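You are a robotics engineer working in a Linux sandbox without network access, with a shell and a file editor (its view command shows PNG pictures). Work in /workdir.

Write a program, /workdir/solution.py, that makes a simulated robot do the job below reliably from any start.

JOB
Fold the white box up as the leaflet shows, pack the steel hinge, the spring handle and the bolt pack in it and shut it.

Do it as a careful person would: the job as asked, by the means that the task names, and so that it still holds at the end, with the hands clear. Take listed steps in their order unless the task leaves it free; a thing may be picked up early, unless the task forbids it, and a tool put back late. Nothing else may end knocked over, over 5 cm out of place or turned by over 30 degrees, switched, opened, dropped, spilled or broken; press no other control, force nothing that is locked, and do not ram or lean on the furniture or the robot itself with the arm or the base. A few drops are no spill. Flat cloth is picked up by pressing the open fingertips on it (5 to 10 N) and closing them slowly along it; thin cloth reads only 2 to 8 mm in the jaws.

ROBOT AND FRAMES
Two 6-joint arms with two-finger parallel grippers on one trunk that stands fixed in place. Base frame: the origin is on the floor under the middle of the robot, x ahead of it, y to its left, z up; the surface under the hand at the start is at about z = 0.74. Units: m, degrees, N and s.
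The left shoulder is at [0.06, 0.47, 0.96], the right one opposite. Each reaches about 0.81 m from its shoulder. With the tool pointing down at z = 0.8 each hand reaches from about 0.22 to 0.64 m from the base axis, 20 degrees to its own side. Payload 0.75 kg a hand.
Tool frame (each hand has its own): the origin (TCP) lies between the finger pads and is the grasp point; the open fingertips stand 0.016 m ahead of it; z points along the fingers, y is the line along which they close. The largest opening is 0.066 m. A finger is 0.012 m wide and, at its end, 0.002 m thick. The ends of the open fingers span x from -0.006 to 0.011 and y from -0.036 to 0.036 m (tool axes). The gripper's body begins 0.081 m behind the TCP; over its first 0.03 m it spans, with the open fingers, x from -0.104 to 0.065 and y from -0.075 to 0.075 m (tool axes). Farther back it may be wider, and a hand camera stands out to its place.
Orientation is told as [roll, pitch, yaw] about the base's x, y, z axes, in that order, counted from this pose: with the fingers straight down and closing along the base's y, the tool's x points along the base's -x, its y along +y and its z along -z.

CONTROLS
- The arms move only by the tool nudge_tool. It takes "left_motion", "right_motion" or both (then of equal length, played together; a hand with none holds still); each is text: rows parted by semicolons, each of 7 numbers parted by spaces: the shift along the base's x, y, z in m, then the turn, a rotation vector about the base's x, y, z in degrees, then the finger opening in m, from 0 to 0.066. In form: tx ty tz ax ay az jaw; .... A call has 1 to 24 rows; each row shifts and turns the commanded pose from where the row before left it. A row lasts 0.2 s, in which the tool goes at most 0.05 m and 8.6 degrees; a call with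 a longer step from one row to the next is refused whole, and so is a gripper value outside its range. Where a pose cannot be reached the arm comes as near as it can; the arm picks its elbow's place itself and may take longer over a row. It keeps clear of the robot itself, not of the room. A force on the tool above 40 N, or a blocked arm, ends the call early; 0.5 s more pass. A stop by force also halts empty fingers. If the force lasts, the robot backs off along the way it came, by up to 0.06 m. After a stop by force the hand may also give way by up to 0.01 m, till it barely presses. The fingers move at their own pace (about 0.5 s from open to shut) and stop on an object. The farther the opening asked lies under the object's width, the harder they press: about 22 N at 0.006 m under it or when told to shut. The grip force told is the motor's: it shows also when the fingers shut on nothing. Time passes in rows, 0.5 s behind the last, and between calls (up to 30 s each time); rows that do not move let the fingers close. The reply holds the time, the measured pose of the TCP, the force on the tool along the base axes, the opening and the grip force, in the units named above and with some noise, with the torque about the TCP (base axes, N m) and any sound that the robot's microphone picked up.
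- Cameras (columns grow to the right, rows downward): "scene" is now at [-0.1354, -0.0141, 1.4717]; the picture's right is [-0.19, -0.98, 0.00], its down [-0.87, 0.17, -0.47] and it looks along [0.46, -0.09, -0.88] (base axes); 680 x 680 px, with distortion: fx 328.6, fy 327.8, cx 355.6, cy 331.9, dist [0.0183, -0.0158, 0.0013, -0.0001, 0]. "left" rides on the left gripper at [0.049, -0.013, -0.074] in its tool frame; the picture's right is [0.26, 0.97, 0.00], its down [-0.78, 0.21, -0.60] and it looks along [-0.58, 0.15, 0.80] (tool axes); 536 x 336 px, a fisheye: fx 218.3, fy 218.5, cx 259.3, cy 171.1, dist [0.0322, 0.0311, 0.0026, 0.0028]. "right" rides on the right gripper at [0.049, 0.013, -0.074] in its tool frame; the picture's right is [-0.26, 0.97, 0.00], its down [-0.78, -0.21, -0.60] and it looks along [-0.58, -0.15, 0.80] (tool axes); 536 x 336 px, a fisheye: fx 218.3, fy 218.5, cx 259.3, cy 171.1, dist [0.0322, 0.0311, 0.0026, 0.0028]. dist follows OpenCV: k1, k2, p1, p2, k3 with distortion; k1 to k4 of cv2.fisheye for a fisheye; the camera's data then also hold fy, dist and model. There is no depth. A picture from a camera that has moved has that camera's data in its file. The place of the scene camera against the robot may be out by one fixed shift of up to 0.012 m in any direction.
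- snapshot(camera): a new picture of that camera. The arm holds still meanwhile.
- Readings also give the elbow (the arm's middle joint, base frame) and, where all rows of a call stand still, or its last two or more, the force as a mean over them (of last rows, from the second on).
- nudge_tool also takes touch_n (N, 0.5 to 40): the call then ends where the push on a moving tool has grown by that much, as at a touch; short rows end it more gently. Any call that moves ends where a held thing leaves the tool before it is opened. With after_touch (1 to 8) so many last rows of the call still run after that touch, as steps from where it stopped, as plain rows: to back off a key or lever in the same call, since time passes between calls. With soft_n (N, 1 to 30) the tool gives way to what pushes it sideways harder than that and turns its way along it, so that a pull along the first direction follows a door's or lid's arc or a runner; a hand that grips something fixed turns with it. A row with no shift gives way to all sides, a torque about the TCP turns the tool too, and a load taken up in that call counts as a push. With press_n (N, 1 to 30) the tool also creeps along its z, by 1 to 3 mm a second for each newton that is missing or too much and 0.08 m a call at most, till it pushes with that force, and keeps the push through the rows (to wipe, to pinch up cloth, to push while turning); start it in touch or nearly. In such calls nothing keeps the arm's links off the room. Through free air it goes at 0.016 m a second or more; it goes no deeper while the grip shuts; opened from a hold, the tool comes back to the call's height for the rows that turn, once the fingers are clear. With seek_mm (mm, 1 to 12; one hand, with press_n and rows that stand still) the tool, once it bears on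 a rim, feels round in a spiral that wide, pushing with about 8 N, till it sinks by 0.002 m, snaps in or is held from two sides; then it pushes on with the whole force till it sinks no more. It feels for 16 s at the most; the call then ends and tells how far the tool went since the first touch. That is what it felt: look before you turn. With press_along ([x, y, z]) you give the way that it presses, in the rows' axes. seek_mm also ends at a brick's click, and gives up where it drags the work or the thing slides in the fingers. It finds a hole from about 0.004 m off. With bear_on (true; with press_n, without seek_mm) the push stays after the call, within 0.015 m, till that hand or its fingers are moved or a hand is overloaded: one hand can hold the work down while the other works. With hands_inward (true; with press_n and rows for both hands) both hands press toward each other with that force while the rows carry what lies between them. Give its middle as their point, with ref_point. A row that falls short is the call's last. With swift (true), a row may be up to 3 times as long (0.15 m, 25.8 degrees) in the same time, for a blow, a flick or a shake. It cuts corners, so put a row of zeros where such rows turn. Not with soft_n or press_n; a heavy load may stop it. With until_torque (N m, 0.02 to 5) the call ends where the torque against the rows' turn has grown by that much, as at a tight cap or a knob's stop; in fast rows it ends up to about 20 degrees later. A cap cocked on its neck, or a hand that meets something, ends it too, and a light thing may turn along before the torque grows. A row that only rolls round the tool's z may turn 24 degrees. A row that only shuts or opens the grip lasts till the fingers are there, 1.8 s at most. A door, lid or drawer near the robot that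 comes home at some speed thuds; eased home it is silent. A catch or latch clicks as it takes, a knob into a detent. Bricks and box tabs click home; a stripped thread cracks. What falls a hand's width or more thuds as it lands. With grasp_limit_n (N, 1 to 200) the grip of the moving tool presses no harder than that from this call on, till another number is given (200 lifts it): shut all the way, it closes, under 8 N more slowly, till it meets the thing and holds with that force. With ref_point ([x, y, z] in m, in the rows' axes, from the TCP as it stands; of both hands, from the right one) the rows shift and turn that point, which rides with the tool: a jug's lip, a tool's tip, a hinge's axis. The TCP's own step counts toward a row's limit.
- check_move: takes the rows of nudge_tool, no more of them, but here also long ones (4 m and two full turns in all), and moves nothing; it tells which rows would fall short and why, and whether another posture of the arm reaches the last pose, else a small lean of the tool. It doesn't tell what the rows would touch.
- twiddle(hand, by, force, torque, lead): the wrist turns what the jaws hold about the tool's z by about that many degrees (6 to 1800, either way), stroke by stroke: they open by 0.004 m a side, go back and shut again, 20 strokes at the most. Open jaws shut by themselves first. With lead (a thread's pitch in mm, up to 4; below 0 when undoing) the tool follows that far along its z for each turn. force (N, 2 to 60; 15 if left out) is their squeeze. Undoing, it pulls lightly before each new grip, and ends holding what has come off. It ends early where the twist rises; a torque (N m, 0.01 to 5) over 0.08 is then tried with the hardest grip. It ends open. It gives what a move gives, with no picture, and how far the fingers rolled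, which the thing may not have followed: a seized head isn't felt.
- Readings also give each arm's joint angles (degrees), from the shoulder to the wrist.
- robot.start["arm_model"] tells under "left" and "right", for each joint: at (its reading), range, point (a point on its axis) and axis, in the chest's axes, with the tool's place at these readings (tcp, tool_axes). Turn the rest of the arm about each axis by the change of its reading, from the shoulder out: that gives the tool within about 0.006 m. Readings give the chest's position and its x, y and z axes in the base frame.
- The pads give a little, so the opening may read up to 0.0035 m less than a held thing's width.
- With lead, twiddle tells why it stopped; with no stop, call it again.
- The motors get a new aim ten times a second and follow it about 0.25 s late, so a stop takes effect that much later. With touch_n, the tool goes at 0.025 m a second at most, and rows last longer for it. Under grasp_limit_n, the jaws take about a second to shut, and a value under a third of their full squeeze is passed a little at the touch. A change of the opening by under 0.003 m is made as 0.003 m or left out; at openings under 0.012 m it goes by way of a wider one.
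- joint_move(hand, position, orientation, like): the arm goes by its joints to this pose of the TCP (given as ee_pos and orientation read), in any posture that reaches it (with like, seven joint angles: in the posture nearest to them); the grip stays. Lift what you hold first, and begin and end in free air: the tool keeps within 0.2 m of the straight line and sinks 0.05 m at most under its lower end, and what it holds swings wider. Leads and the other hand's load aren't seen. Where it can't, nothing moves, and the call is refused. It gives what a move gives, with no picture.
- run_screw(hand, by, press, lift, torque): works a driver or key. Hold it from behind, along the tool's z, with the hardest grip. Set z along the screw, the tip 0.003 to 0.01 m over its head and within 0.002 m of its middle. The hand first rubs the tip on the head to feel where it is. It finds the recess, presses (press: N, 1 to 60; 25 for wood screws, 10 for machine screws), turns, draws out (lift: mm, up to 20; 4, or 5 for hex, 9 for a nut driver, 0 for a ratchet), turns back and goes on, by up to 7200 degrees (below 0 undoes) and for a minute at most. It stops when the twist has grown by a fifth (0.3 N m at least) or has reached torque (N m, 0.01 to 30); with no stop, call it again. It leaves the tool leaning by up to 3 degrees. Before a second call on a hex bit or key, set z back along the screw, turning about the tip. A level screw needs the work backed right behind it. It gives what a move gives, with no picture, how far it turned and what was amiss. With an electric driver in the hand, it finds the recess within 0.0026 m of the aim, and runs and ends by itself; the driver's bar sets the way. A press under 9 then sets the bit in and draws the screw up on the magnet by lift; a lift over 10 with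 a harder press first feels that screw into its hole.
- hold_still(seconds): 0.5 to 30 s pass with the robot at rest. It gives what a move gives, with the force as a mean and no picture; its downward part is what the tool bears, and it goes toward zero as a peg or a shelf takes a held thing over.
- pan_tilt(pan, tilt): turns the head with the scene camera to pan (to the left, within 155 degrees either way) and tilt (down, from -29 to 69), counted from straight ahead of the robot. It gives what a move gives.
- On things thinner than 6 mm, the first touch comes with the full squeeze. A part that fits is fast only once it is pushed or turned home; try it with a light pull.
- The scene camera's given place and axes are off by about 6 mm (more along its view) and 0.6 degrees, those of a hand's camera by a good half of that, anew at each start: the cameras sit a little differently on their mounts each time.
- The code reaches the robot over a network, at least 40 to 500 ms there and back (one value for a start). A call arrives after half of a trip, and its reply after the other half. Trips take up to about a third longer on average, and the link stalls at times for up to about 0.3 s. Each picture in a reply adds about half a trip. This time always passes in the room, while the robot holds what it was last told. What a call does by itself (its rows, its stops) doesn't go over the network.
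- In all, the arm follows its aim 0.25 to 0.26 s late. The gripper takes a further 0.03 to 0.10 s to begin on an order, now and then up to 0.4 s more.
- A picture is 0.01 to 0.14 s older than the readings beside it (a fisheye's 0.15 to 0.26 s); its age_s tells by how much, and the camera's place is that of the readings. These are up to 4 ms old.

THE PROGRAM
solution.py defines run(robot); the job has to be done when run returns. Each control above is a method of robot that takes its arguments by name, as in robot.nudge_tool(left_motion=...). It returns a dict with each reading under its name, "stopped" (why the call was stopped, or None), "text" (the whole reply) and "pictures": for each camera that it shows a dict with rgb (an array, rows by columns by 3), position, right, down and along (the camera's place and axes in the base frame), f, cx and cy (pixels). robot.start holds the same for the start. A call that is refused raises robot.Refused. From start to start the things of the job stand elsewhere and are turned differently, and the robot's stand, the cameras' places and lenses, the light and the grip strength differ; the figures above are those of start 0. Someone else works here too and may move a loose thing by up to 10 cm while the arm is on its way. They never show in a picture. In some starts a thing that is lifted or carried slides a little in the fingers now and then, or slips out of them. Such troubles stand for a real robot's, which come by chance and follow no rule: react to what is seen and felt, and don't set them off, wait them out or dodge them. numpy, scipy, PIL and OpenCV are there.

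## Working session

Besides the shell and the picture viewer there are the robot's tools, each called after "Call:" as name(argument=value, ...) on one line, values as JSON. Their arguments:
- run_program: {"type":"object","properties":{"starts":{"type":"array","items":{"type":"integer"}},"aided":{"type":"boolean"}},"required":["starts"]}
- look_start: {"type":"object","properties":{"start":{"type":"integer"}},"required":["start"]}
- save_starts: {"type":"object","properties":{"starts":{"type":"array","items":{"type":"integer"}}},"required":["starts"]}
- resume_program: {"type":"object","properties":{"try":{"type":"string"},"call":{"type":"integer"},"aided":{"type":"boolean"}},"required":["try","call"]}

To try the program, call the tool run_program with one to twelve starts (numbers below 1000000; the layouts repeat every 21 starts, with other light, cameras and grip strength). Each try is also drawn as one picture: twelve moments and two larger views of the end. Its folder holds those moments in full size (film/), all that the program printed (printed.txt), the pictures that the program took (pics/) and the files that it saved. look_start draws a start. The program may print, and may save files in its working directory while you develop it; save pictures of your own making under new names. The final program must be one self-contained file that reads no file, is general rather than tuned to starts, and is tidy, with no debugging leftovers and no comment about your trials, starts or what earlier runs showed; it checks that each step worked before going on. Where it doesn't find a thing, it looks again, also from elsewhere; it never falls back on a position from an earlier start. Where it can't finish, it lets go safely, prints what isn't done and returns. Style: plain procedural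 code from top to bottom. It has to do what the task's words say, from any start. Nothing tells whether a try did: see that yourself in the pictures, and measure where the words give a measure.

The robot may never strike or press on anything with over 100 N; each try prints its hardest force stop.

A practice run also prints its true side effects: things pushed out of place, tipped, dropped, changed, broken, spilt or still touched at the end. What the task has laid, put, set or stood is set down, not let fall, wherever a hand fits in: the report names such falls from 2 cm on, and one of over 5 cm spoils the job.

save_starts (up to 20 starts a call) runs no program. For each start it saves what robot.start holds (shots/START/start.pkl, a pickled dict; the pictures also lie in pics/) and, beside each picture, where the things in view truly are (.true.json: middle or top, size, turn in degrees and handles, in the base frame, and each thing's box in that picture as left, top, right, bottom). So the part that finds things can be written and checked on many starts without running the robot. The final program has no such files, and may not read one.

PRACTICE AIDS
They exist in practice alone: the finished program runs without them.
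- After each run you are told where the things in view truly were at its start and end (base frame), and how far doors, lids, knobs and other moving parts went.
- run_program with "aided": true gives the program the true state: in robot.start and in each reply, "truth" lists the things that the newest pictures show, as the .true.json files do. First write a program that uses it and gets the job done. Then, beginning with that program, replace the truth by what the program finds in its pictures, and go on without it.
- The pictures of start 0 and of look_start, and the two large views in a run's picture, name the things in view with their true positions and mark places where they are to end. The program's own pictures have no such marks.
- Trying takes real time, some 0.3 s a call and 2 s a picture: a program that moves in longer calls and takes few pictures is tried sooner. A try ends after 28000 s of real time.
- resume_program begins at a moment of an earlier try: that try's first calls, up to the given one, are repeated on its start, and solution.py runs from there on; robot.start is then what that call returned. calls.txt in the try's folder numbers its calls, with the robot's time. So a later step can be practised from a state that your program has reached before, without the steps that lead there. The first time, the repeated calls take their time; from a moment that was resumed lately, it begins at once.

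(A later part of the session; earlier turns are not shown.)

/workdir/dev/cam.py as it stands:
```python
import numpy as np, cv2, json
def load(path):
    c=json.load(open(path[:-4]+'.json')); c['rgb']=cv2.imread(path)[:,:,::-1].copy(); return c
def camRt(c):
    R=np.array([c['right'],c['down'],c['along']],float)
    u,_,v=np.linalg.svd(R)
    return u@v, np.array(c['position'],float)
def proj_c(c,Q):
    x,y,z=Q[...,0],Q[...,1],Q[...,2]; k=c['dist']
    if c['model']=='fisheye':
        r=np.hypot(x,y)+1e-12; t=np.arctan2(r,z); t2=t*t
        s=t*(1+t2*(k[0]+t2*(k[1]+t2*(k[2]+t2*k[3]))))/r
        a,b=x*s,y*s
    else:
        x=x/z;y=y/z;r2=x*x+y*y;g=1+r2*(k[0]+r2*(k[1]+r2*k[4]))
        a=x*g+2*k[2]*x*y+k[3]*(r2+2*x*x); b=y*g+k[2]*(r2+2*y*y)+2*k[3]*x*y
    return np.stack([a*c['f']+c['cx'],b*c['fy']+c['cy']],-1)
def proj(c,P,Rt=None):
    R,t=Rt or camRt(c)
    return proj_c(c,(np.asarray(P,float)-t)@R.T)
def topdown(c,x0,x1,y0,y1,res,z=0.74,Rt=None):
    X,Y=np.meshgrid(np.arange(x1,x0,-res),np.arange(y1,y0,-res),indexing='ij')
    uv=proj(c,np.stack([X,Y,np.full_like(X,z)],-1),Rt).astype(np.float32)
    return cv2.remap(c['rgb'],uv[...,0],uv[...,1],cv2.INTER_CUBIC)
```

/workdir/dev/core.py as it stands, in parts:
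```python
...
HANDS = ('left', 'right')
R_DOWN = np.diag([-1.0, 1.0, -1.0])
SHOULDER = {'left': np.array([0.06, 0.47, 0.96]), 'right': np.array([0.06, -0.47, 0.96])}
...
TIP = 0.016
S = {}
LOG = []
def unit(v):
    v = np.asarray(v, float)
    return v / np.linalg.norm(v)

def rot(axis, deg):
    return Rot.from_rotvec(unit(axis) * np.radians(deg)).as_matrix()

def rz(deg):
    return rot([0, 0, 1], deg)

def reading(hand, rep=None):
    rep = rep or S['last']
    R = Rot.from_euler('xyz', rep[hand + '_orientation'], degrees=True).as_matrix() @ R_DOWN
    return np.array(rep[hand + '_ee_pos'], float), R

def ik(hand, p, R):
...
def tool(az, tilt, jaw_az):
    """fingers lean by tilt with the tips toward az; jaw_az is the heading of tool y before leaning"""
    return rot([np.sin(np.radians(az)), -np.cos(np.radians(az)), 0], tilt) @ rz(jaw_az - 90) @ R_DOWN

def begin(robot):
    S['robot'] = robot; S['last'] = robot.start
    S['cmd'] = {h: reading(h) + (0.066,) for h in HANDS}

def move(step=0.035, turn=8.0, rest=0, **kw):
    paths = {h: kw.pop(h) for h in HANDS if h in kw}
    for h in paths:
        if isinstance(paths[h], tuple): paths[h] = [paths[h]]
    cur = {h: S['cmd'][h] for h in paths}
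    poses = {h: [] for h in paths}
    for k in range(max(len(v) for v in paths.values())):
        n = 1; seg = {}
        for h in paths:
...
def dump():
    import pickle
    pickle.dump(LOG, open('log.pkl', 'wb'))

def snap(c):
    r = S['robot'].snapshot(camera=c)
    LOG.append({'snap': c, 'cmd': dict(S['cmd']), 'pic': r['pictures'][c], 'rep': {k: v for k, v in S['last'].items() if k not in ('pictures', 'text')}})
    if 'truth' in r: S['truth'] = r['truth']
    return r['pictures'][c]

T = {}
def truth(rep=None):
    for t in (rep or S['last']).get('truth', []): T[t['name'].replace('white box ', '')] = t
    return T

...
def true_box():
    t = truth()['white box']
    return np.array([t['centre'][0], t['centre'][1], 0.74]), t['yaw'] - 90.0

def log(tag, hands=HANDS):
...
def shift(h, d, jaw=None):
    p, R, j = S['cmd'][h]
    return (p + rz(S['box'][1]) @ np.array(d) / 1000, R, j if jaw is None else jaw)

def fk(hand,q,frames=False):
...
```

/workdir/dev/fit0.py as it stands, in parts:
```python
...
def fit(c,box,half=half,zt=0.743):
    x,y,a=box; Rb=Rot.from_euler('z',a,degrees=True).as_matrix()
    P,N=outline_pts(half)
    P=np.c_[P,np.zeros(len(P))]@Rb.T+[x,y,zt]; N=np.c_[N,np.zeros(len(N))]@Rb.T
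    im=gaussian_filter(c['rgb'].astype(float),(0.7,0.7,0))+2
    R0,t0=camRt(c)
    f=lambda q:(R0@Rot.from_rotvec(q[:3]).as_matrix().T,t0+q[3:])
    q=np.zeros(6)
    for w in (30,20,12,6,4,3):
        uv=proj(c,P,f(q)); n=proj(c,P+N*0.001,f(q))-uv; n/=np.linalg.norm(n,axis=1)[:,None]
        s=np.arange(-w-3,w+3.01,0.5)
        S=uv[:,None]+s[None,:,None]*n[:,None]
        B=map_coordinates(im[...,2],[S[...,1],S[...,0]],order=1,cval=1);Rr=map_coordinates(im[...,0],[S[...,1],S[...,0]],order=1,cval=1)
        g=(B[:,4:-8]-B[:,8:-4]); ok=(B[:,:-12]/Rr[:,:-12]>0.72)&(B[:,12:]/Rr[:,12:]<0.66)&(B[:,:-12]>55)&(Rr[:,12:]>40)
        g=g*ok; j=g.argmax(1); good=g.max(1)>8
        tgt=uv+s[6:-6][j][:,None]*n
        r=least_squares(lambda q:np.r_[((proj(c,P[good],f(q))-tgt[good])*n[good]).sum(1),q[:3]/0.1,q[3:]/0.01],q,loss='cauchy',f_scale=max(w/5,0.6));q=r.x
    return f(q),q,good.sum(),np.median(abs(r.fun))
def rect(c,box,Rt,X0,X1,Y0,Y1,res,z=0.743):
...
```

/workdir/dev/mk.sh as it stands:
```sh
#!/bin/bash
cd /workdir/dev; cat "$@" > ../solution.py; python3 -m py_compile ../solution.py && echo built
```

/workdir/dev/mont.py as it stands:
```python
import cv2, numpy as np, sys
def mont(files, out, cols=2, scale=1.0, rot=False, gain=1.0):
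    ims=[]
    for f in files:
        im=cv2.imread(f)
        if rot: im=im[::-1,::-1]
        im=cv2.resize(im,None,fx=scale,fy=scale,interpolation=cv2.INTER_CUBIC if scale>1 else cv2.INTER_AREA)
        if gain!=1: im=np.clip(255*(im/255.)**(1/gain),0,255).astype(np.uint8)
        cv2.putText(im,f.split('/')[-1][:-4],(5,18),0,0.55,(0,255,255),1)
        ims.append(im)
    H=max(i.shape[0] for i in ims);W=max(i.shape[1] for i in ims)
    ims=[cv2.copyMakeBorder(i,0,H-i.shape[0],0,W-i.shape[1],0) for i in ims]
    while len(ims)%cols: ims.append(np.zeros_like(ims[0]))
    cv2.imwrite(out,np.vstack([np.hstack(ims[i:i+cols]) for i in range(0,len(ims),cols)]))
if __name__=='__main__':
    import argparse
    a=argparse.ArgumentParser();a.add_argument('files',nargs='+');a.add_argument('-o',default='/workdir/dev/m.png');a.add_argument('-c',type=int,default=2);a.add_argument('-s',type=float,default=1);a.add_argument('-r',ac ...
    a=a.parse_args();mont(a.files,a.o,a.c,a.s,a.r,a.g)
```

```bash
cd /workdir/dev; cat > an1.py <<'EOF'
from core import *
import pickle,sys
np.set_printoptions(precision=2,suppress=True,linewidth=200)
def qmeas(h,r): return ik(h,*reading(h,r))[0]
for run in sys.argv[1:]:
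  L=pickle.load(open(f'../runs/{run}/log.pkl','rb'))
  for h in HANDS:
    Q=np.array([qmeas(h,l['rep']) for l in L]); C=np.array([ik(h,*l['cmd'][h][:2])[0] for l in L])
    dC=np.diff(C,axis=0); E=(Q-C)[1:]; dQ=np.diff(Q,axis=0)
    print(run,h)
    for j in range(6):
        up=(dC[:,j]>3); dn=(dC[:,j]<-3); w=np.array(['wait' in l for l in L[1:]])
        print('  j',j+1,'up %.2f+-%.2f dn %.2f+-%.2f  half %.2f mid %.2f'%(E[up,j].mean(),E[up,j].std(),E[dn,j].mean(),E[dn,j].std(),(E[dn,j].mean()-E[up,j].mean())/2,(E[dn,j].mean()+E[up,j].mean())/2),'creep',np.abs(dQ[w,j]).mean().round(2))
    if run==sys.argv[1]:
        for k in range(7):
            s=slice(k*10,k*10+6); r=np.hypot(*(reading(h,L[k*10]['rep'])[0]-SHOULDER[h])[:2])
            print('    r %.2f'%r,C[k*10].round(0),'e2',(E[s,1]*1)[abs(dC[s,1])>1],'e3',E[s,2][abs(dC[s,2])>1])
EOF
python3 an1.py 008_start5 008_start0
```

```text
008_start5 left
  j 1 up -0.36+-0.16 dn -0.15+-0.23  half 0.11 mid -0.25 creep 0.02
  j 2 up -1.43+-0.28 dn 0.12+-0.37  half 0.77 mid -0.65 creep 0.06
  j 3 up 0.47+-0.35 dn 1.29+-0.36  half 0.41 mid 0.88 creep 0.06
  j 4 up 0.52+-0.38 dn 0.99+-0.38  half 0.23 mid 0.75 creep 0.05
  j 5 up -0.36+-0.35 dn 0.12+-0.28  half 0.24 mid -0.12 creep 0.12
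  j 6 up -0.67+-0.28 dn -0.56+-0.25  half 0.05 mid -0.61 creep 0.05
    r 0.41 [25. 23. 96.  1. 69. 19.] e2 [ 0.48 -1.52  0.27 -1.36] e3 [0.94 0.62 1.62 0.19]
    r 0.44 [ 53.  31.  79. -15.  85.  39.] e2 [-1.11  0.59 -1.29] e3 [0.29 0.84 1.01 1.02]
    r 0.43 [ 25.  14. 103.   6.  53.  11.] e2 [-0.94  0.43 -1.46] e3 [ 0.01  0.8  -0.04]
    r 0.49 [31. 34. 76. -0. 70. 15.] e2 [ 0.55 -0.95  0.57] e3 [0.94 1.42 0.81]
    r 0.37 [ 48.  14. 111.  -8.  54.  34.] e2 [-0.38 -1.61  0.2  -1.25] e3 [0.41 1.31 0.54 0.79 0.6 ]
    r 0.39 [ 41.   9. 113.  -9.  51.  52.] e2 [-1.29 -0.06 -1.81 -0.24] e3 [1.1  0.23]
    r 0.37 [ 47.  12. 109. -11.  60.  67.] e2 [-1.73 -0.29 -1.97 -0.4 ] e3 [0.47 1.7  0.89 1.64]
008_start5 right
  j 1 up -0.02+-0.30 dn 0.10+-0.18  half 0.06 mid 0.04 creep 0.01
  j 2 up -0.91+-0.28 dn 0.70+-0.31  half 0.80 mid -0.10 creep 0.04
  j 3 up 0.36+-0.44 dn 1.20+-0.57  half 0.42 mid 0.78 creep 0.15
  j 4 up -0.52+-0.71 dn 0.10+-0.52  half 0.31 mid -0.21 creep 0.07
  j 5 up -0.59+-0.49 dn 0.10+-0.21  half 0.34 mid -0.25 creep 0.09
  j 6 up 0.26+-0.67 dn 0.07+-0.35  half -0.09 mid 0.16 creep 0.06
    r 0.49 [32. 46. 52.  7. 99. 29.] e2 [ 0.8  -1.27  0.88 -1.31] e3 [1.21 1.99 0.75 2.12 1.46]
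    r 0.37 [ 40.  11. 106.   3.  66.  40.] e2 [ 0.35 -1.14  0.29] e3 [0.97 0.18 0.62 0.08]
    r 0.41 [54. 21. 98. -7. 65. 51.] e2 [-1.08  0.89 -1.07  0.59] e3 [0.42 1.08]
    r 0.53 [35. 26. 84.  2. 50. 23.] e2 [ 0.98 -0.71] e3 [1.12 0.37 1.4  0.39]
    r 0.45 [ 48.  14. 104.   2.  47.  83.] e2 [ 0.72 -0.65  0.72 -0.77] e3 [0.59 0.06 0.63 0.12]
    r 0.51 [32. 43. 53.  2. 93. 27.] e2 [-0.83  1.44 -0.94] e3 [1.7  0.06 1.52 1.17 0.69]
    r 0.40 [ 48.  16. 102.  -3.  61.  12.] e2 [-1.14  0.57] e3 [0.58 0.86 0.25]
008_start0 left
  j 1 up -0.10+-0.19 dn 0.06+-0.25  half 0.08 mid -0.02 creep 0.02
  j 2 up -1.26+-0.18 dn 0.26+-0.29  half 0.76 mid -0.50 creep 0.07
  j 3 up 0.05+-0.24 dn 0.95+-0.36  half 0.45 mid 0.50 creep 0.11
  j 4 up 0.09+-0.32 dn 0.58+-0.36  half 0.24 mid 0.33 creep 0.06
  j 5 up -0.26+-0.20 dn 0.21+-0.29  half 0.24 mid -0.02 creep 0.09
  j 6 up -0.29+-0.31 dn 0.12+-0.23  half 0.20 mid -0.09 creep 0.06
008_start0 right
  j 1 up -0.02+-0.17 dn 0.16+-0.21  half 0.09 mid 0.07 creep 0.03
  j 2 up -0.92+-0.44 dn 0.59+-0.21  half 0.75 mid -0.16 creep 0.05
  j 3 up 0.40+-0.47 dn 1.47+-0.74  half 0.54 mid 0.94 creep 0.11
  j 4 up -0.65+-0.63 dn -0.01+-0.46  half 0.32 mid -0.33 creep 0.05
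  j 5 up -0.72+-0.64 dn 0.10+-0.46  half 0.41 mid -0.31 creep 0.06
  j 6 up 0.29+-0.55 dn 0.23+-0.28  half -0.03 mid 0.26 creep 0.06
```

```bash
cd /workdir/dev; python3 - <<'EOF'
s=open('core.py').read()
s=s.replace('''def move(step''','''def place(hand, p, R):
    e = Rot.from_matrix(R @ R_DOWN).as_euler('xyz', degrees=True)
    S['last'] = S['robot'].joint_move(hand=hand, position=[float(v) for v in p], orientation=[float(v) for v in e])
    S['cmd'][hand] = (np.array(p, float), R, S['cmd'][hand][2])

def move(step''')
open('core.py','w').write(s)
EOF
cat > e2.py <<'EOF'

def run(robot):
    begin(robot); rng = np.random.default_rng(int(robot.start['left_ee_pos'][0] * 1e4)); S['box'] = true_box()
    c, a = S['box']; LOG.append({'truth': truth()})
    park = {'left': (np.array([0.33, 0.3, 0.98]), R_DOWN, 0.066), 'right': (np.array([0.3, -0.52, 1.06]), R_DOWN, 0.066)}
    for h in HANDS: place(h, *park[h][:2])
    for h in HANDS:
        cam_dir = np.array([-0.58, 0.15 if h == 'left' else -0.15, 0.8])
        move(**{h: (np.array([0.36, -0.3 if h == 'right' else 0.1, 0.98]), R_DOWN, 0.066)})
        for k in range(14):
            while True:
                p = np.array([rng.uniform(0.28, 0.56), rng.uniform(-0.3, 0.1), rng.uniform(0.80, 0.93)])
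                R = tool(rng.uniform(-180, 180), rng.uniform(0, 45), rng.uniform(-180, 180))
                q, d = ik(h, p, R)
                if not (d < 0.585 and 25 < q[4] < 115 and abs(q[3]) < 80 and abs(q[5]) < 150 and q[1] < 64): continue
                w = p - 0.12 * R[:, 2]
                if w[0] < 0.31 or (w[0] - 0.478) * 0.63 - (w[1] + 0.40) * 0.78 > -0.08: continue
                o = p + R @ [0.049, 0, -0.074]; v = unit(c + rz(a) @ [0.02, 0, 0] - o)
                if v @ R @ unit([-0.3, cam_dir[1], 0.95]) > 0.96 and o[2] > 0.88: break
            q0 = ik(h, *S['cmd'][h][:2])[0]
            path = [fk(h, q0 + (q - q0) * s) for s in np.linspace(0, 1, 7)[1:]]
            path = [(pp + [0, 0, 0.05 * np.sin(np.pi * s) + max(0, 0.8 - pp[2])], RR, 0.066) for (pp, RR), s in zip(path, np.linspace(0, 1, 7)[1:])]
            path = [w for w in path[:-1] if ik(h, *w[:2])[1] < 0.595] + path[-1:]
            if not move(**{h: path}): place(h, p, R)
            for i in range(2):
                dq = rng.choice([-1, 1], 6) * np.array([1.5, 1.5, 1.5, 3, 3, 3])
                move(**{h: fk(h, q + dq) + (0.066,)}, step=0.02)
            snap(h)
        move(**{h: shift(h, [0, 0, 0.01])})
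        place(h, *park[h][:2])
    snap('scene')
    dump()
EOF
./mk.sh core.py e2.py
```

```text
built
```

Call:
run_program(starts=[5,18], aided=true)

```text
start 5: the program ran to its end; ended at 177 s after 122 calls; force stops 0; side effects: none; picture: runs/009_start5/film.png
truly, at the start (base frame, m): white box middle [0.398, -0.147, 0.742], turned 136.0 degrees; steel hinge middle [0.549, 0.127, 0.749], turned -122.0 degrees; white box inside top [0.397, -0.148, 0.743], turned 136.0 degrees; spring handle middle [0.584, 0.012, 0.752], turned -151.0 degrees; bolt pack middle [0.63, -0.174, 0.75], turned -111.0 degrees; white box left back ear middle [0.404, -0.303, 0.741], turned to 0.0 degrees (shut 90.0, open 0.0); white box left side middle [0.479, -0.226, 0.742], turned to 0.0 degrees (shut 90.0, open 0.0); white box back wall middle [0.322, -0.225, 0.741], turned to 0.0 degrees (shut 90.0, open 0.0); white box left lid wing middle [0.322, -0.372, 0.741], turned to 0.0 degrees (shut 90.0, open 0.0); leaflet middle [0.504, -0.495, 0.873], turned -136.0 degrees; white box lid middle [0.251, -0.298, 0.741], turned to 0.0 degrees (shut 90.0, open 0.0); white box right front ear middle [0.392, 0.009, 0.742], turned to -0.0 degrees (shut 90.0, open 0.0); white box right side middle [0.317, -0.068, 0.742], turned to -0.0 degrees (shut 90.0, open 0.0); white box left front ear middle [0.554, -0.149, 0.742], turned to -0.0 degrees (shut 90.0, open 0.0); white box right back ear middle [0.242, -0.145, 0.741], turned to 0.0 degrees (shut 90.0, open 0.0); white box front wall middle [0.474, -0.07, 0.742], turned to -0.0 degrees (shut 90.0, open 0.0)
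truly, at the end (base frame, m): white box middle [0.398, -0.147, 0.742], turned 136.0 degrees; steel hinge middle [0.549, 0.127, 0.749], turned -122.0 degrees; white box inside top [0.397, -0.148, 0.743], turned 136.0 degrees; spring handle middle [0.584, 0.012, 0.752], turned -151.0 degrees; bolt pack middle [0.63, -0.174, 0.75], turned -111.0 degrees; leaflet middle [0.504, -0.495, 0.873], turned -136.0 degrees; white box left lid wing middle [0.322, -0.372, 0.741], turned to 0.0 degrees (shut 90.0, open 0.0); white box lid flap middle [0.182, -0.369, 0.742], turned to -0.0 degrees (shut 90.0, open 0.0); white box right front ear middle [0.392, 0.009, 0.742], turned to -0.0 degrees (shut 90.0, open 0.0); white box lid middle [0.251, -0.298, 0.741], turned to 0.0 degrees (shut 90.0, open 0.0); white box left back ear middle [0.404, -0.303, 0.741], turned to 0.0 degrees (shut 90.0, open 0.0); white box back wall middle [0.322, -0.225, 0.741], turned to 0.0 degrees (shut 90.0, open 0.0); white box right side middle [0.317, -0.068, 0.742], turned to -0.0 degrees (shut 90.0, open 0.0); white box right lid wing middle [0.175, -0.229, 0.741], turned to 0.0 degrees (shut 90.0, open 0.0); white box inner wall middle [0.515, -0.027, 0.741], turned to 0.0 degrees (shut 90.0, open 0.0)
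truly, parts that move: white box left back ear turns from 90 (shut) to 0 (open) degrees: 0 at the start, 0 to 0 on the way, 0 at the end; white box left side turns from 90 (shut) to 0 (open) degrees: 0 at the start, 0 to 0 on the way, 0 at the end; white box back wall turns from 90 (shut) to 0 (open) degrees: 0 at the start, 0 to 0 on the way, 0 at the end; white box left lid wing turns from 90 (shut) to 0 (open) degrees: 0 at the start, 0 to 0 on the way, 0 at the end; white box lid turns from 90 (shut) to 0 (open) degrees: 0 at the start, 0 to 0 on the way, 0 at the end; white box right front ear turns from 90 (shut) to 0 (open) degrees: -0 at the start, -0 to -0 on the way, -0 at the end; white box right side turns from 90 (shut) to 0 (open) degrees: -0 at the start, -0 to -0 on the way, -0 at the end; white box left front ear turns from 90 (shut) to 0 (open) degrees: -0 at the start, -0 to -0 on the way, -0 at the end

start 18: the program ran to its end; ended at 215 s after 131 calls; force stops 0; side effects: none; picture: runs/009_start18/film.png
truly, at the start (base frame, m): white box middle [0.362, -0.149, 0.741], turned 135.0 degrees; steel hinge middle [0.443, 0.084, 0.749], turned -148.0 degrees; white box inside top [0.361, -0.15, 0.743], turned 135.0 degrees; spring handle middle [0.587, 0.113, 0.752], turned -171.0 degrees; bolt pack middle [0.646, -0.122, 0.75], turned -166.0 degrees; white box left side middle [0.443, -0.229, 0.741], turned to -0.0 degrees (shut 90.0, open 0.0); white box back wall middle [0.286, -0.226, 0.741], turned to -0.0 degrees (shut 90.0, open 0.0); white box left back ear middle [0.367, -0.305, 0.741], turned to 0.0 degrees (shut 90.0, open 0.0); white box right front ear middle [0.357, 0.007, 0.741], turned to -0.0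 degrees (shut 90.0, open 0.0); white box front wall middle [0.438, -0.072, 0.741], turned to -0.0 degrees (shut 90.0, open 0.0); white box left front ear middle [0.518, -0.152, 0.741], turned to -0.0 degrees (shut 90.0, open 0.0); white box right side middle [0.282, -0.07, 0.741], turned to -0.0 degrees (shut 90.0, open 0.0); white box wall top middle [0.459, -0.051, 0.741], turned to -0.0 degrees (shut 90.0, open 0.0); white box right back ear middle [0.206, -0.147, 0.741], turned to 0.0 degrees (shut 90.0, open 0.0); white box inner wall middle [0.48, -0.03, 0.741], turned to -0.0 degrees (shut 90.0, open 0.0); white box lid middle [0.214, -0.3, 0.741], turned to 0.0 degrees (shut 90.0, open 0.0)
truly, at the end (base frame, m): white box middle [0.362, -0.149, 0.741], turned 135.0 degrees; steel hinge middle [0.443, 0.084, 0.749], turned -148.0 degrees; white box inside top [0.361, -0.15, 0.743], turned 135.0 degrees; spring handle middle [0.587, 0.113, 0.752], turned -171.0 degrees; bolt pack middle [0.646, -0.122, 0.75], turned -166.0 degrees; white box left lid wing middle [0.285, -0.374, 0.741], turned to 0.0 degrees (shut 90.0, open 0.0); white box right front ear middle [0.357, 0.007, 0.741], turned to -0.0 degrees (shut 90.0, open 0.0); white box lid flap middle [0.145, -0.37, 0.741], turned to 0.0 degrees (shut 90.0, open 0.0); leaflet middle [0.604, -0.464, 0.873], turned -134.0 degrees; white box left back ear middle [0.367, -0.305, 0.741], turned to 0.0 degrees (shut 90.0, open 0.0); white box lid middle [0.214, -0.3, 0.741], turned to 0.0 degrees (shut 90.0, open 0.0); white box back wall middle [0.286, -0.226, 0.741], turned to -0.0 degrees (shut 90.0, open 0.0); white box inner wall middle [0.48, -0.03, 0.741], turned to -0.0 degrees (shut 90.0, open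 0.0); white box wall top middle [0.459, -0.051, 0.741], turned to -0.0 degrees (shut 90.0, open 0.0); white box right side middle [0.282, -0.07, 0.741], turned to -0.0 degrees (shut 90.0, open 0.0); white box left side middle [0.443, -0.229, 0.741], turned to -0.0 degrees (shut 90.0, open 0.0)
truly, parts that move: white box left side turns from 90 (shut) to 0 (open) degrees: -0 at the start, -0 to -0 on the way, -0 at the end; white box back wall turns from 90 (shut) to 0 (open) degrees: -0 at the start, -0 to -0 on the way, -0 at the end; white box left back ear turns from 90 (shut) to 0 (open) degrees: 0 at the start, 0 to 0 on the way, 0 at the end; white box right front ear turns from 90 (shut) to 0 (open) degrees: -0 at the start, -0 to -0 on the way, -0 at the end; white box front wall turns from 90 (shut) to 0 (open) degrees: -0 at the start, -0 to -0 on the way, -0 at the end; white box left front ear turns from 90 (shut) to 0 (open) degrees: -0 at the start, -0 to -0 on the way, -0 at the end; white box right side turns from 90 (shut) to 0 (open) degrees: -0 at the start, -0 to -0 on the way, -0 at the end; white box wall top turns from 90 (shut) to 0 (open) degrees: -0 at the start, -0 to -0 on the way, -0 at the end
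```

```bash
cd /workdir/dev; cat ../runs/009_start*/printed.txt | cut -c1-200 | head; cat > an2.py <<'EOF'
from core import *
import pickle,sys
np.set_printoptions(precision=2,suppress=True,linewidth=200)
def qmeas(h,r): return ik(h,*reading(h,r))[0]
def grav(h,q):
    p,R,ax,pt=fk(h,q,True)
    pts=[(0.5*(pt[1]+pt[2]),0.8,2),(0.5*(pt[2]+pt[3]),0.8,3),(pt[3]+0.08*R[:,2],0.9,6)]
    return np.array([sum(m*9.81*np.cross(c-pt[j],[0,0,-1])@ax[j] for c,m,n in pts if j<n) for j in range(6)])
for run in sys.argv[1:]:
  L=[l for l in pickle.load(open(f'../runs/{run}/log.pkl','rb')) if 'cmd' in l and 'snap' not in l]
  for h in HANDS:
    Q=np.array([qmeas(h,l['rep']) for l in L]); C=np.array([ik(h,*l['cmd'][h][:2])[0] for l in L])
    G=np.array([grav(h,q) for q in Q])[1:]
    dC=np.diff(C,axis=0); E=(Q-C)[1:]
    small=np.abs(dC).max(1)<6.5
    print(run,h)
    for j in range(6):
        m=small&(abs(dC[:,j])>2.5); s=np.sign(dC[m,j]); g=G[m,j]
        A=np.c_[np.ones(m.sum()),g,-s,-s*abs(g)] if 0<j<5 else np.c_[np.ones(m.sum()),-s]
        x=np.linalg.lstsq(A,E[m,j],rcond=None)[0]
        print('  j',j+1,m.sum(),x,'rms %.2f'%np.std(A@x-E[m,j]),'g range',g.min().round(2),g.max().round(2))
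EOF
python3 an2.py 009_start5 009_start18
```

```text
009_start5 left
  j 1 9 [-0.01  0.04] rms 0.13 g range 0.0 0.0
  j 2 8 [-6.35  0.78  9.67 -0.96] rms 0.14 g range 8.13 9.72
  j 3 8 [-13.     3.58 -10.5    2.82] rms 0.28 g range 3.63 4.07
  j 4 22 [-0.05  0.05  0.28  0.11] rms 0.19 g range -0.32 0.19
  j 5 21 [ 0.24 -1.7   0.13  1.24] rms 0.30 g range 0.05 0.27
  j 6 20 [-0.06  0.1 ] rms 0.27 g range -0.0 0.0
009_start5 right
  j 1 10 [-0.07  0.01] rms 0.10 g range 0.0 0.0
  j 2 4 [-4.42  0.7  -7.45  1.04] rms 0.00 g range 7.56 9.33
  j 3 5 [-23.02   6.56 -30.82   8.86] rms 0.08 g range 3.37 3.59
  j 4 21 [-0.06  0.88  0.19  0.5 ] rms 0.12 g range -0.17 0.34
  j 5 21 [ 0.24 -0.22  0.21  1.71] rms 0.29 g range -0.17 0.15
  j 6 20 [0.01 0.23] rms 0.27 g range -0.0 0.0
009_start18 left
  j 1 6 [-0.08  0.04] rms 0.04 g range 0.0 0.0
  j 2 8 [0.55 0.06 0.55 0.05] rms 0.11 g range 7.91 9.54
  j 3 8 [-5.76  1.67  4.92 -1.18] rms 0.29 g range 3.67 4.04
  j 4 20 [0.06 0.48 0.28 0.28] rms 0.24 g range -0.38 0.16
  j 5 20 [-0.    0.17  0.34  0.24] rms 0.18 g range 0.02 0.41
  j 6 22 [-0.12  0.3 ] rms 0.29 g range -0.0 0.0
009_start18 right
  j 1 8 [-0.04  0.15] rms 0.11 g range 0.0 0.0
  j 2 7 [-0.16  0.18  0.37  0.07] rms 0.16 g range 5.8 8.64
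  j 3 8 [ 3.34 -0.91  6.1  -1.7 ] rms 0.16 g range 3.21 3.52
  j 4 22 [0.02 0.48 0.17 0.5 ] rms 0.15 g range -0.34 0.16
  j 5 18 [0.08 0.14 0.3  0.33] rms 0.24 g range -0.25 0.21
  j 6 23 [-0.12  0.19] rms 0.19 g range -0.0 0.0
```

```bash
cd /workdir/dev; cat > an3.py <<'EOF'
from core import *
import pickle,sys,glob
from scipy.optimize import least_squares
np.set_printoptions(precision=2,suppress=True,linewidth=200)
exec(open('an2.py').read().split('for run')[0])
D=[]
for run in ['009_start5','009_start18']:
  L=[l for l in pickle.load(open(f'../runs/{run}/log.pkl','rb')) if 'cmd' in l and 'snap' not in l]
  for h in HANDS:
    Q=np.array([qmeas(h,l['rep']) for l in L]); C=np.array([ik(h,*l['cmd'][h][:2])[0] for l in L])
    G=np.array([grav(h,q) for q in Q])[1:]; dC=np.diff(C,axis=0); E=(Q-C)[1:]; small=np.abs(dC).max(1)<6.5
    D.append((E[small],G[small],dC[small]))
    print(run,h,'mean e',E[small&(np.abs(dC).max(1)>1)].mean(0))
E,G,dC=[np.vstack(x) for x in zip(*D)]
for j in range(6):
    for sg in (1,-1):
        m=(dC[:,j]*sg>2.5); g=G[m,j]
        x=np.polyfit(g,E[m,j],1) if 0<j<5 else [0,0]
        print('j',j+1,sg,m.sum(),'mean %.2f sd %.2f'%(E[m,j].mean(),E[m,j].std()),'slope',np.round(x,2),'g %.2f'%g.mean())
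# camera error
import fit0,cam
half=np.array([(191.5,0),(191.5,31),(194.5,33),(194.5,62),(191.5,64),(191.5,82),(141.5,84.5),(134.5,86.5),(136.8,89),(136.8,128),(118,138),(78.3,138),(78.3,139.5),(-78.3,139.5),(-78.3,138),(-118,138),(-136.8,128),(-136.8,89.5),(-140,83),(-146,100),(-165,116),(-190,127),(-264,127),(-283,83),(-287.5,80),(-331.5,68),(-331.5,0)])/1000
for run in ['009_start5','009_start18']:
  L=pickle.load(open(f'../runs/{run}/log.pkl','rb')); T=L[0]['truth']
  a=np.array(T['left side']['centre'])-T['right side']['centre']; b=np.array(T['inner wall']['centre'])-T['lid']['centre'] if 'inner wall' in T else np.array(T['front wall']['centre'])-T['lid']['centre']
  box=(*T['white box']['centre'][:2],np.degrees(np.arctan2(b[1],b[0])))
  for l in L:
    if l.get('snap') in HANDS:
        h=l['snap'];c=l['pic']; (R,t),q,n,m=fit0.fit(c,box,half)
        p,Rt=reading(h,l['rep']); R0,t0=cam.camRt(c); dR=R.T@R0
        tipe=dR@(p+TIP*Rt[:,2]-t0)+t-(p+TIP*Rt[:,2])
        print(run[4:],h[0],qmeas(h,l['rep']).round(0),'rot(tool)',(Rt.T@Rot.from_matrix(dR).as_rotvec(degrees=True)).round(1),'tip',(tipe*1000).round(0),n,round(m,2))
EOF
python3 an3.py
```

```text
009_start5 left mean e [ 0.01  1.21  0.81 -0.04  0.03 -0.  ]
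009_start5 right mean e [ 0.    0.83  0.24 -0.04  0.23  0.02]
009_start18 left mean e [-0.07  1.18  0.78  0.08  0.04 -0.11]
009_start18 right mean e [-0.07  0.91  0.21 -0.03  0.07 -0.1 ]
j 1 1 15 mean -0.11 sd 0.13 slope [0 0] g 0.00
j 1 -1 18 mean -0.01 sd 0.11 slope [0 0] g 0.00
j 2 1 10 mean 0.19 sd 0.25 slope [-0.03  0.43] g 8.09
j 2 -1 17 mean 1.95 sd 0.24 slope [0.04 1.61] g 8.58
j 3 1 18 mean 0.15 sd 0.35 slope [ 1.06 -3.67] g 3.61
j 3 -1 11 mean 1.16 sd 0.58 slope [ 1.1  -2.86] g 3.66
j 4 1 41 mean -0.32 sd 0.20 slope [ 0.53 -0.27] g -0.08
j 4 -1 44 mean 0.26 sd 0.22 slope [0.33 0.28] g -0.06
j 5 1 37 mean -0.26 sd 0.25 slope [-0.69 -0.21] g 0.06
j 5 -1 43 mean 0.44 sd 0.32 slope [-0.3   0.46] g 0.10
j 6 1 40 mean -0.29 sd 0.27 slope [0 0] g -0.00
j 6 -1 45 mean 0.13 sd 0.27 slope [0 0] g 0.00
start5 l [ 60.  41.  76.  -8.  40. -90.] rot(tool) [ 1.2 -0.1  0. ] tip [ 6.  0. -4.] 140 0.3
start5 l [  62.   51.   59.  -19.   54. -124.] rot(tool) [ 1.3 -0.5  0.2] tip [ 5.  1. -3.] 145 0.39
start5 l [ 58.  34.  67.   3.  67. -64.] rot(tool) [1.1 1.1 0.2] tip [ 9.  4. -6.] 208 0.28
start5 l [ 50.  25.  89.   9.  47. -28.] rot(tool) [0.7 1.7 0.2] tip [ 8.  6. -6.] 186 0.22
start5 l [ 56.  46.  46.  -6.  79. -24.] rot(tool) [0.5 1.7 0. ] tip [ 7.  6. -1.] 189 0.12
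start5 l [53. 50. 51. 21. 57. 86.] rot(tool) [-2.2  0.5  0.3] tip [-7.  8. -7.] 118 0.14
start5 l [ 60.  40.  67.  -2.  63. -23.] rot(tool) [ 2.   2.  -0.5] tip [ 9.  6. -2.] 171 0.3
start5 l [ 49.  40.  63.  11.  68. -79.] rot(tool) [ 1.   0.2 -0.1] tip [ 5. -1. -2.] 209 0.2
start5 l [ 54.  49.  64.  34.  59. -14.] rot(tool) [0.4 1.7 0.3] tip [ 5.  6. -6.] 165 0.15
start5 l [42. 52. 52. 33. 47. 68.] rot(tool) [-1.9  0.6 -0. ] tip [ -6.   4. -10.] 99 0.02
start5 l [ 59.  27.  85.   8.  56. -30.] rot(tool) [ 1.5  1.7 -0.6] tip [11.  7. -1.] 187 0.3
start5 l [ 59.  48.  56.   6.  60. -85.] rot(tool) [ 1.1  0.4 -0.1] tip [ 8.  1. -6.] 136 0.23
start5 l [56. 33. 86. 49. 33. -8.] rot(tool) [ 1.   2.  -0.1] tip [  5.   8. -11.] 171 0.33
start5 l [ 63.  43.  71.   6.  51. -65.] rot(tool) [ 0.6 -0.3  0. ] tip [ 9. -0. -7.] 138 0.22
start5 r [ 50.  40.  63.  -6.  82. 131.] rot(tool) [ 2.7  1.3 -0.4] tip [ 3. -1.  3.] 165 0.39
start5 r [41. 48. 50. 14. 89. -7.] rot(tool) [-2.1  0.5 -1.1] tip [ 0. -3.  6.] 108 0.01
start5 r [49. 37. 67.  3. 79. 88.] rot(tool) [ 0.9  1.6 -0.6] tip [-2. -2.  3.] 178 0.02
start5 r [ 54.  37.  73. -15.  77. -51.] rot(tool) [-1.9 -0.9  0.2] tip [-7. -3.  1.] 122 0.07
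start5 r [  61.   36.   74.  -27.   81. -105.] rot(tool) [-1.1 -2.6 -0.9] tip [-2.  0. -1.] 153 0.06
start5 r [ 27.  36.  80.  16.  77. 118.] rot(tool) [ 1.8  1.5 -0.7] tip [3. 1. 7.] 144 0.11
start5 r [38. 37. 78. 17. 68. 26.] rot(tool) [-2.2  2.  -0.9] tip [ 2. -7.  6.] 112 0.07
start5 r [ 51.   9. 111.  -7.  55. -82.] rot(tool) [-1.1 -0.8  0.9] tip [-4.  1.  1.] 111 0.06
start5 r [ 55.  30.  90. -40.  56. -94.] rot(tool) [-2.3 -1.7  0.7] tip [-3. -8. -0.] 168 0.05
start5 r [ 49.  57.  40.  -1.  95. -16.] rot(tool) [-2.4  0.1 -1.4] tip [-0. -3.  5.] 102 0.03
start5 r [47. 37. 81.  6. 64. 24.] rot(tool) [-2.8  2.  -0.6] tip [ 2. -6.  7.] 112 0.05
start5 r [51. 45. 50. -2. 95. 86.] rot(tool) [ 1.   1.9 -1.3] tip [-3. -2.  3.] 159 0.05
start5 r [ 49.  54.  49.   2.  87. 106.] rot(tool) [ 1.7  1.5 -0.9] tip [-1. -3.  5.] 151 0.13
start5 r [45. 32. 88. 10. 46. 61.] rot(tool) [-0.1  1.9 -0.1] tip [-0. -8.  4.] 101 0.07
start18 l [  59.   28.   90.    0.   39. -150.] rot(tool) [1.7 0.7 4.7] tip [-2.  2. -4.] 130 0.37
start18 l [  38.   41.   63.   17.   63. -128.] rot(tool) [1.4 2.  3.5] tip [-4.  3. -5.] 164 0.28
start18 l [ 50.  41.  78.  42.  33. 141.] rot(tool) [ 0.8 -2.2  4.8] tip [-6. -1. -6.] 141 0.37
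start18 l [  46.   30.   88.   41.   32. -138.] rot(tool) [1.5 0.5 4.9] tip [-11.  -1.  -7.] 177 0.28
start18 l [  67.   52.   61.  -25.   39. -133.] rot(tool) [0.8 1.5 4.5] tip [-2.  1.  0.] 150 0.41
start18 l [60. 44. 74. 32. 36. 49.] rot(tool) [-2.1 -0.6  4.6] tip [-2. -1. -3.] 146 0.28
start18 l [ 53.  46.  67.  34.  35. 110.] rot(tool) [-0.1 -1.8  5.1] tip [-5.  1. -7.] 121 0.01
start18 l [ 59.  34.  71.   5.  59. -87.] rot(tool) [-0.2  3.   4.2] tip [-2.  1. -3.] 159 0.37
start18 l [48. 40. 67. 33. 59. 15.] rot(tool) [-3.7  0.4  3.3] tip [-2. -2. -4.] 160 0.26
start18 l [ 55.  33.  75.   0.  61. -75.] rot(tool) [-0.8  3.1  3.6] tip [-3. -1. -1.] 208 0.11
start18 l [ 56.  50.  51.  28.  58. 132.] rot(tool) [ 1.6 -2.6  4.5] tip [-3.  3. -7.] 124 0.05
start18 l [ 48.  13. 111.  20.  28. -69.] rot(tool) [0.2 1.1 4.7] tip [-5. -3. -3.] 173 0.32
start18 l [62. 36. 74. 11. 37. 19.] rot(tool) [-2.3  0.5  4.2] tip [-2. -6.  0.] 150 0.25
start18 l [ 45.  44.  65.  37.  53. -91.] rot(tool) [1.8 3.3 3.4] tip [-5. -3. -4.] 166 0.21
start18 r [ 34.  26.  90.  11.  71. -34.] rot(tool) [-0.8  0.4  1.8] tip [ 2.  3. -7.] 119 0.07
start18 r [ 51.  13. 116. -24.  31. 112.] rot(tool) [ 0.4 -0.6  2. ] tip [ 7. -6. -7.] 78 0.05
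start18 r [ 44.  23.  97.   3.  56. -75.] rot(tool) [-0.1  0.9  2.6] tip [-8.  5. -7.] 107 0.33
start18 r [ 25.  44.  81.  31.  75. -32.] rot(tool) [-0.5  0.4  1.9] tip [-1.  4. -6.] 99 0.19
start18 r [ 54.  20. 106. -18.  43. -78.] rot(tool) [-0.5  1.4  2.2] tip [-5.  2. -8.] 91 0.04
start18 r [ 49.  13. 111.   7.  53. -70.] rot(tool) [0.1 0.9 2.4] tip [-6.  5. -9.] 117 0.33
start18 r [ 47.   8. 110.  -4.  55. -38.] rot(tool) [-0.3  1.4  1.6] tip [ 2.  7. -7.] 136 0.03
start18 r [ 38.  41.  81.   9.  68. 139.] rot(tool) [5.2 0.8 3.1] tip [ -5. -29. -13.] 108 0.49
start18 r [ 36.  15. 102.   5.  73. -64.] rot(tool) [-1.3 -0.1  1.4] tip [  2.   3. -10.] 143 0.06
start18 r [ 30.  24.  90.  12.  66. 127.] rot(tool) [-0.  -0.8  1.8] tip [-1. -2. -7.] 151 0.39
start18 r [50. 45. 69.  6. 74. 27.] rot(tool) [-0.7  0.4  1. ] tip [ 5. -5. -6.] 102 0.14
start18 r [47. 22. 96. 11. 72. 30.] rot(tool) [-0.3  1.3  2. ] tip [ 9. -2. -7.] 159 0.42
start18 r [ 52.  21. 101.  -2.  58.  36.] rot(tool) [-0.2  1.   2. ] tip [ 9. -2. -6.] 133 0.3
start18 r [ 34.  44.  67.  13.  84. -17.] rot(tool) [-0.3  0.6  2. ] tip [ 2.  2. -8.] 99 0.09
```

```bash
cd /workdir
P=runs/007_start5/pics; python3 dev/mont.py $(ls $P/*left.png | tail -n +2) -r -s 1.2 -g 1.3
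```

```text
(no output)
```

View /workdir/dev/m.png

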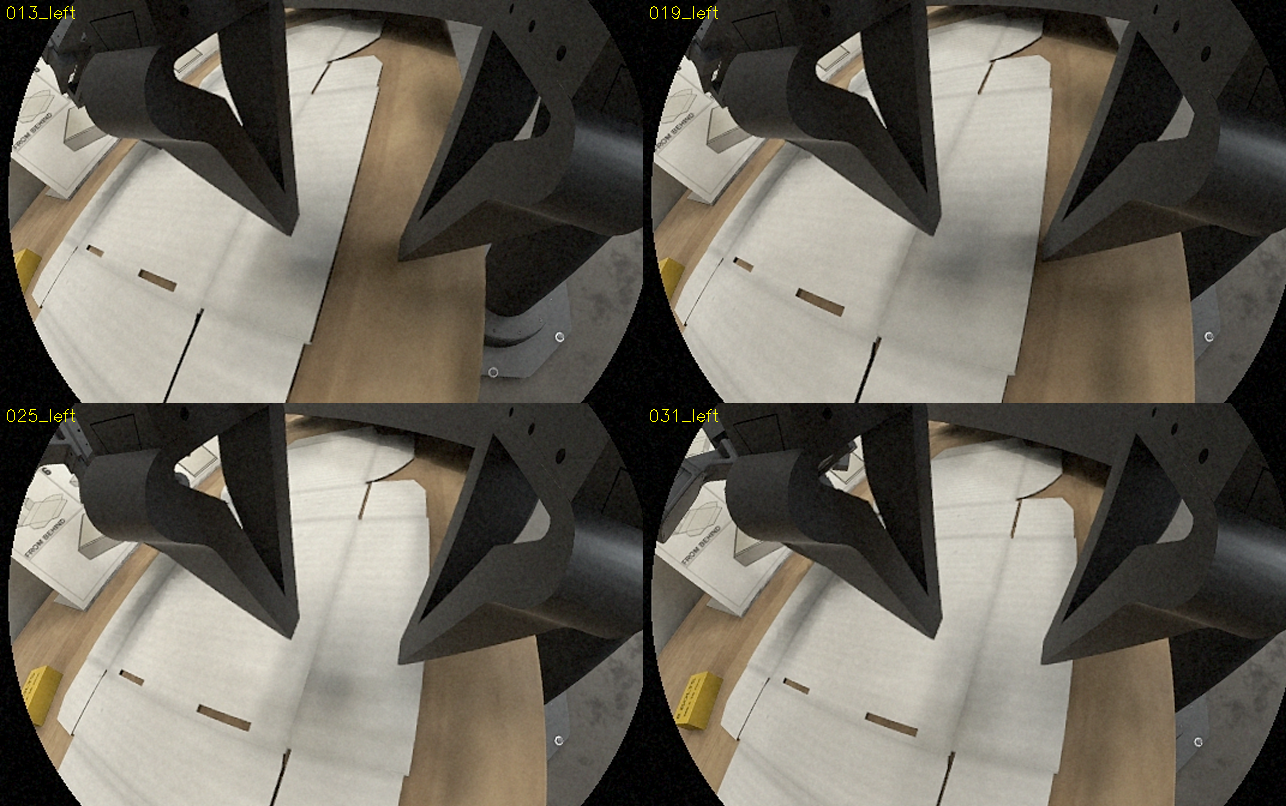

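```bash
cd /workdir/dev; python3 - <<'EOF'
s=open('fit0.py').read()
s=s.replace("    return f(q),q,good.sum(),np.median(abs(r.fun))","    k=np.abs(r.fun[:-6])<1.0; fit.last=(P[good][k],tgt[good][k],n[good][k])\n    return f(q),q,good.sum(),np.median(abs(r.fun))")
s=s.replace("        tgt=uv+s[6:-6][j][:,None]*n","        i=np.arange(len(j)); jj=np.clip(j,1,g.shape[1]-2); gg=(B[:,4:-8]-B[:,8:-4]); a_,b_,c_=gg[i,jj-1],gg[i,jj],gg[i,jj+1]; sub=np.clip(0.5*(a_-c_)/(a_-2*b_+c_-1e-9),-1,1)*0.5\n        tgt=uv+(s[6:-6][jj]+sub)[:,None]*n")
i=s.index('half=');j=s.index('\n',i)
s=s[:i]+"half=np.array([(191.5,0),(191.5,31),(194.5,33),(194.5,62),(191.5,64),(191.5,82),(141.5,84.5),(134.5,86.5),(136.8,89),(136.8,128),(118,138),(78.3,138),(78.3,139.5),(-78.3,139.5),(-78.3,138),(-118,138),(-136.8,128),(-136.8,89.5),(-140,83),(-146,100),(-165,116),(-190,127),(-264,127),(-283,83),(-287.5,80),(-331.5,68),(-331.5,0)])/1000"+s[j:]
open('fit0.py','w').write(s)
EOF
cat > an4.py <<'EOF'
from core import *
import pickle,sys,fit0,cam
from scipy.optimize import least_squares
np.set_printoptions(precision=2,suppress=True,linewidth=200)
exec(open('an2.py').read().split('for run')[0])
for run in ['009_start5','009_start18']:
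  L=pickle.load(open(f'../runs/{run}/log.pkl','rb')); T=L[0]['truth']
  b=np.array(T['inner wall']['centre'])-T['lid']['centre'] if 'inner wall' in T else np.array(T['front wall']['centre'])-T['lid']['centre']
  box=(*T['white box']['centre'][:2],np.degrees(np.arctan2(b[1],b[0])))
  for h in HANDS:
    D=[]
    for l in L:
        if l.get('snap')==h:
            c=l['pic']; fit0.fit(c,box,zt=0.7425); q=qmeas(h,l['rep']); p,R=fk(h,q); R0,t0=cam.camRt(c)
            D.append((c,q,grav(h,q),R0@R,R.T@(t0-p),*fit0.fit.last))
    print(run,h,'mount',D[0][4]*1000)
    def res(x,mask,sep=False):
        x=x*mask; out=[]
        for c,q,g,Rm,tm,P,tg,n in D:
            p,R=fk(h,q+x[:6]+x[12:18]*g+x[18:24]*np.tanh(g/0.05))
            Rc=Rot.from_rotvec(np.radians(x[6:9])).as_matrix()@Rm@R.T; t=p+R@(tm+x[9:12]/1000)
            out.append(((cam.proj(c,P+x[24:27]/1000,(Rc,t))-tg)*n).sum(1))
        if sep: return np.array([np.median(abs(o)) for o in out])
        return np.r_[np.concatenate(out),x/np.r_[[3]*6,[.4]*3,[2]*3,[1,.1,.3,3,3,1],[1]*6,[1]*3]*3]
    for name,idx in [('off+mount',range(12)),('+flex',range(18)),('+lash',range(24)),('+base',range(27))]:
        mask=np.zeros(27);mask[list(idx)]=1
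        r=least_squares(res,np.zeros(27),args=(mask,),loss='soft_l1',f_scale=0.5,max_nfev=25); x=r.x*mask
        print('  ',name,'med %.2f'%np.median(abs(r.fun)),'off',x[:6],'mount',x[6:12],'flex',x[13:17],'lash',x[21:23],x[24:] if name=='+base' else '')
    print('     per pic',res(x,mask,True))
EOF
time python3 an4.py
```

```text
009_start5 left mount [ 47.55 -13.05 -73.71]
   off+mount med 0.92 off [-0.5   0.11 -0.25  0.51  1.72 -0.79] mount [-0.38 -0.36 -0.03 -0.62  8.38  4.  ] flex [ 0.  0. -0. -0.] lash [-0.  0.] 
   +flex med 0.80 off [-0.46  0.88 -0.99  0.39  1.41 -0.76] mount [-0.32 -0.42 -0.06  0.06  7.34  3.17] flex [-0.06  0.11 -0.01  2.49] lash [0. 0.] 
   +lash med 0.76 off [-0.49  1.46 -1.99  0.34  1.99 -0.75] mount [-0.24 -0.36 -0.06  0.15  7.27  2.37] flex [-0.11  0.35 -2.51  2.77] lash [ 0.38 -0.61] 
   +base med 0.69 off [-0.11 -0.56 -0.91  0.48  2.12 -0.53] mount [-0.18 -0.42 -0.04 -0.2   7.12  4.34] flex [-0.01  0.47 -2.43  2.48] lash [ 0.49 -0.74] [-7.54  1.42  0.47]
     per pic [0.91 0.92 0.93 0.39 0.46 0.54 1.4  0.88 0.33 0.86 0.54 1.12 0.46 0.58]
009_start5 right mount [ 47.36  12.17 -74.2 ]
   off+mount med 0.67 off [-1.05  0.69 -0.82  2.19  1.36 -2.05] mount [-0.09 -0.01  0.   -0.64 -0.63 -5.57] flex [-0.  0.  0.  0.] lash [0. 0.] 
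   +flex med 0.59 off [-1.08  0.28 -1.78  2.21  1.63 -2.12] mount [-0.05  0.05  0.03 -0.61 -0.39 -2.36] flex [-0.    0.31  0.85  1.85] lash [-0.  0.] 
   +lash med 0.57 off [-1.07  0.56 -1.58  2.22  1.61 -2.11] mount [-0.01 -0.   -0.01 -0.33 -0.71 -2.59] flex [-0.03  0.24  0.16  3.03] lash [ 0.14 -0.23] 
   +base med 0.57 off [-1.06  0.51 -1.54  2.22  1.64 -2.11] mount [-0.   -0.   -0.01 -0.32 -0.72 -2.97] flex [-0.03  0.23  0.06  2.92] lash [ 0.14 -0.22] [0.04 0.07 0.68]
     per pic [0.74 0.6  0.26 1.08 0.5  0.46 0.94 0.53 0.59 0.55 0.89 0.31 0.54 0.61]
009_start18 left mount [ 48.12 -12.07 -74.  ]
   off+mount med 0.49 off [ 1.01  0.17 -0.2  -3.62  0.3  -0.83] mount [ 0.01 -0.04 -0.2  -2.68 -1.72  1.17] flex [0. 0. 0. 0.] lash [0. 0.] 
   +flex med 0.40 off [ 1.03  0.69 -0.47 -3.64  0.17 -0.76] mount [ 0.06 -0.03 -0.25 -2.48 -1.94  1.06] flex [-0.05  0.05  0.03  0.66] lash [-0. -0.] 
   +lash med 0.39 off [ 1.03  0.63 -0.36 -3.66  4.62 -0.77] mount [ 0.08 -0.04 -0.23 -2.49 -1.94  1.02] flex [-0.05  0.03  0.13  0.92] lash [-0.04 -4.53] 
   +base med 0.33 off [ 0.95 -0.13  0.19 -3.62  0.46 -0.89] mount [ 0.08 -0.06 -0.2  -2.06 -1.91 -0.11] flex [-0.    0.06  0.18  0.34] lash [-0.01 -0.31] [-1.08  3.82  0.05]
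     per pic [0.28 0.4  0.39 0.43 0.42 0.3  0.27 0.34 0.53 0.36 0.29 0.24 0.22 0.24]
009_start18 right mount [ 49.82  12.48 -74.47]
   off+mount med 0.48 off [-0.18  0.04 -0.02 -0.15  0.55  1.76] mount [-0.25 -0.05 -0.12 -7.47 -0.78  7.14] flex [-0.  0.  0.  0.] lash [0. 0.] 
   +flex med 0.43 off [-0.1   0.78 -0.07 -0.28  0.54  1.85] mount [-0.12 -0.07 -0.18 -6.92 -0.86  5.68] flex [-0.06 -0.04 -0.96 -0.23] lash [-0. -0.] 
   +lash med 0.38 off [-0.14  0.57 -0.11 -0.2   0.49  1.8 ] mount [-0.19 -0.07 -0.12 -7.24 -1.08  5.6 ] flex [-0.04 -0.01 -1.66 -1.56] lash [0.13 0.23] 
   +base med 0.37 off [ 0.19 -0.03  0.3  -0.11  0.45  2.01] mount [-0.22 -0.12 -0.18 -7.18 -1.19  6.28] flex [ 0.   -0.02 -1.03 -0.91] lash [0.09 0.17] [-3.31  0.91  0.25]
     per pic [0.91 0.37 0.8  0.49 0.46 0.33 0.33 0.73 0.3  0.4  0.36 0.25 0.14 0.45]
real	0m15.551s
user	0m28.332s
sys	0m0.152s
```

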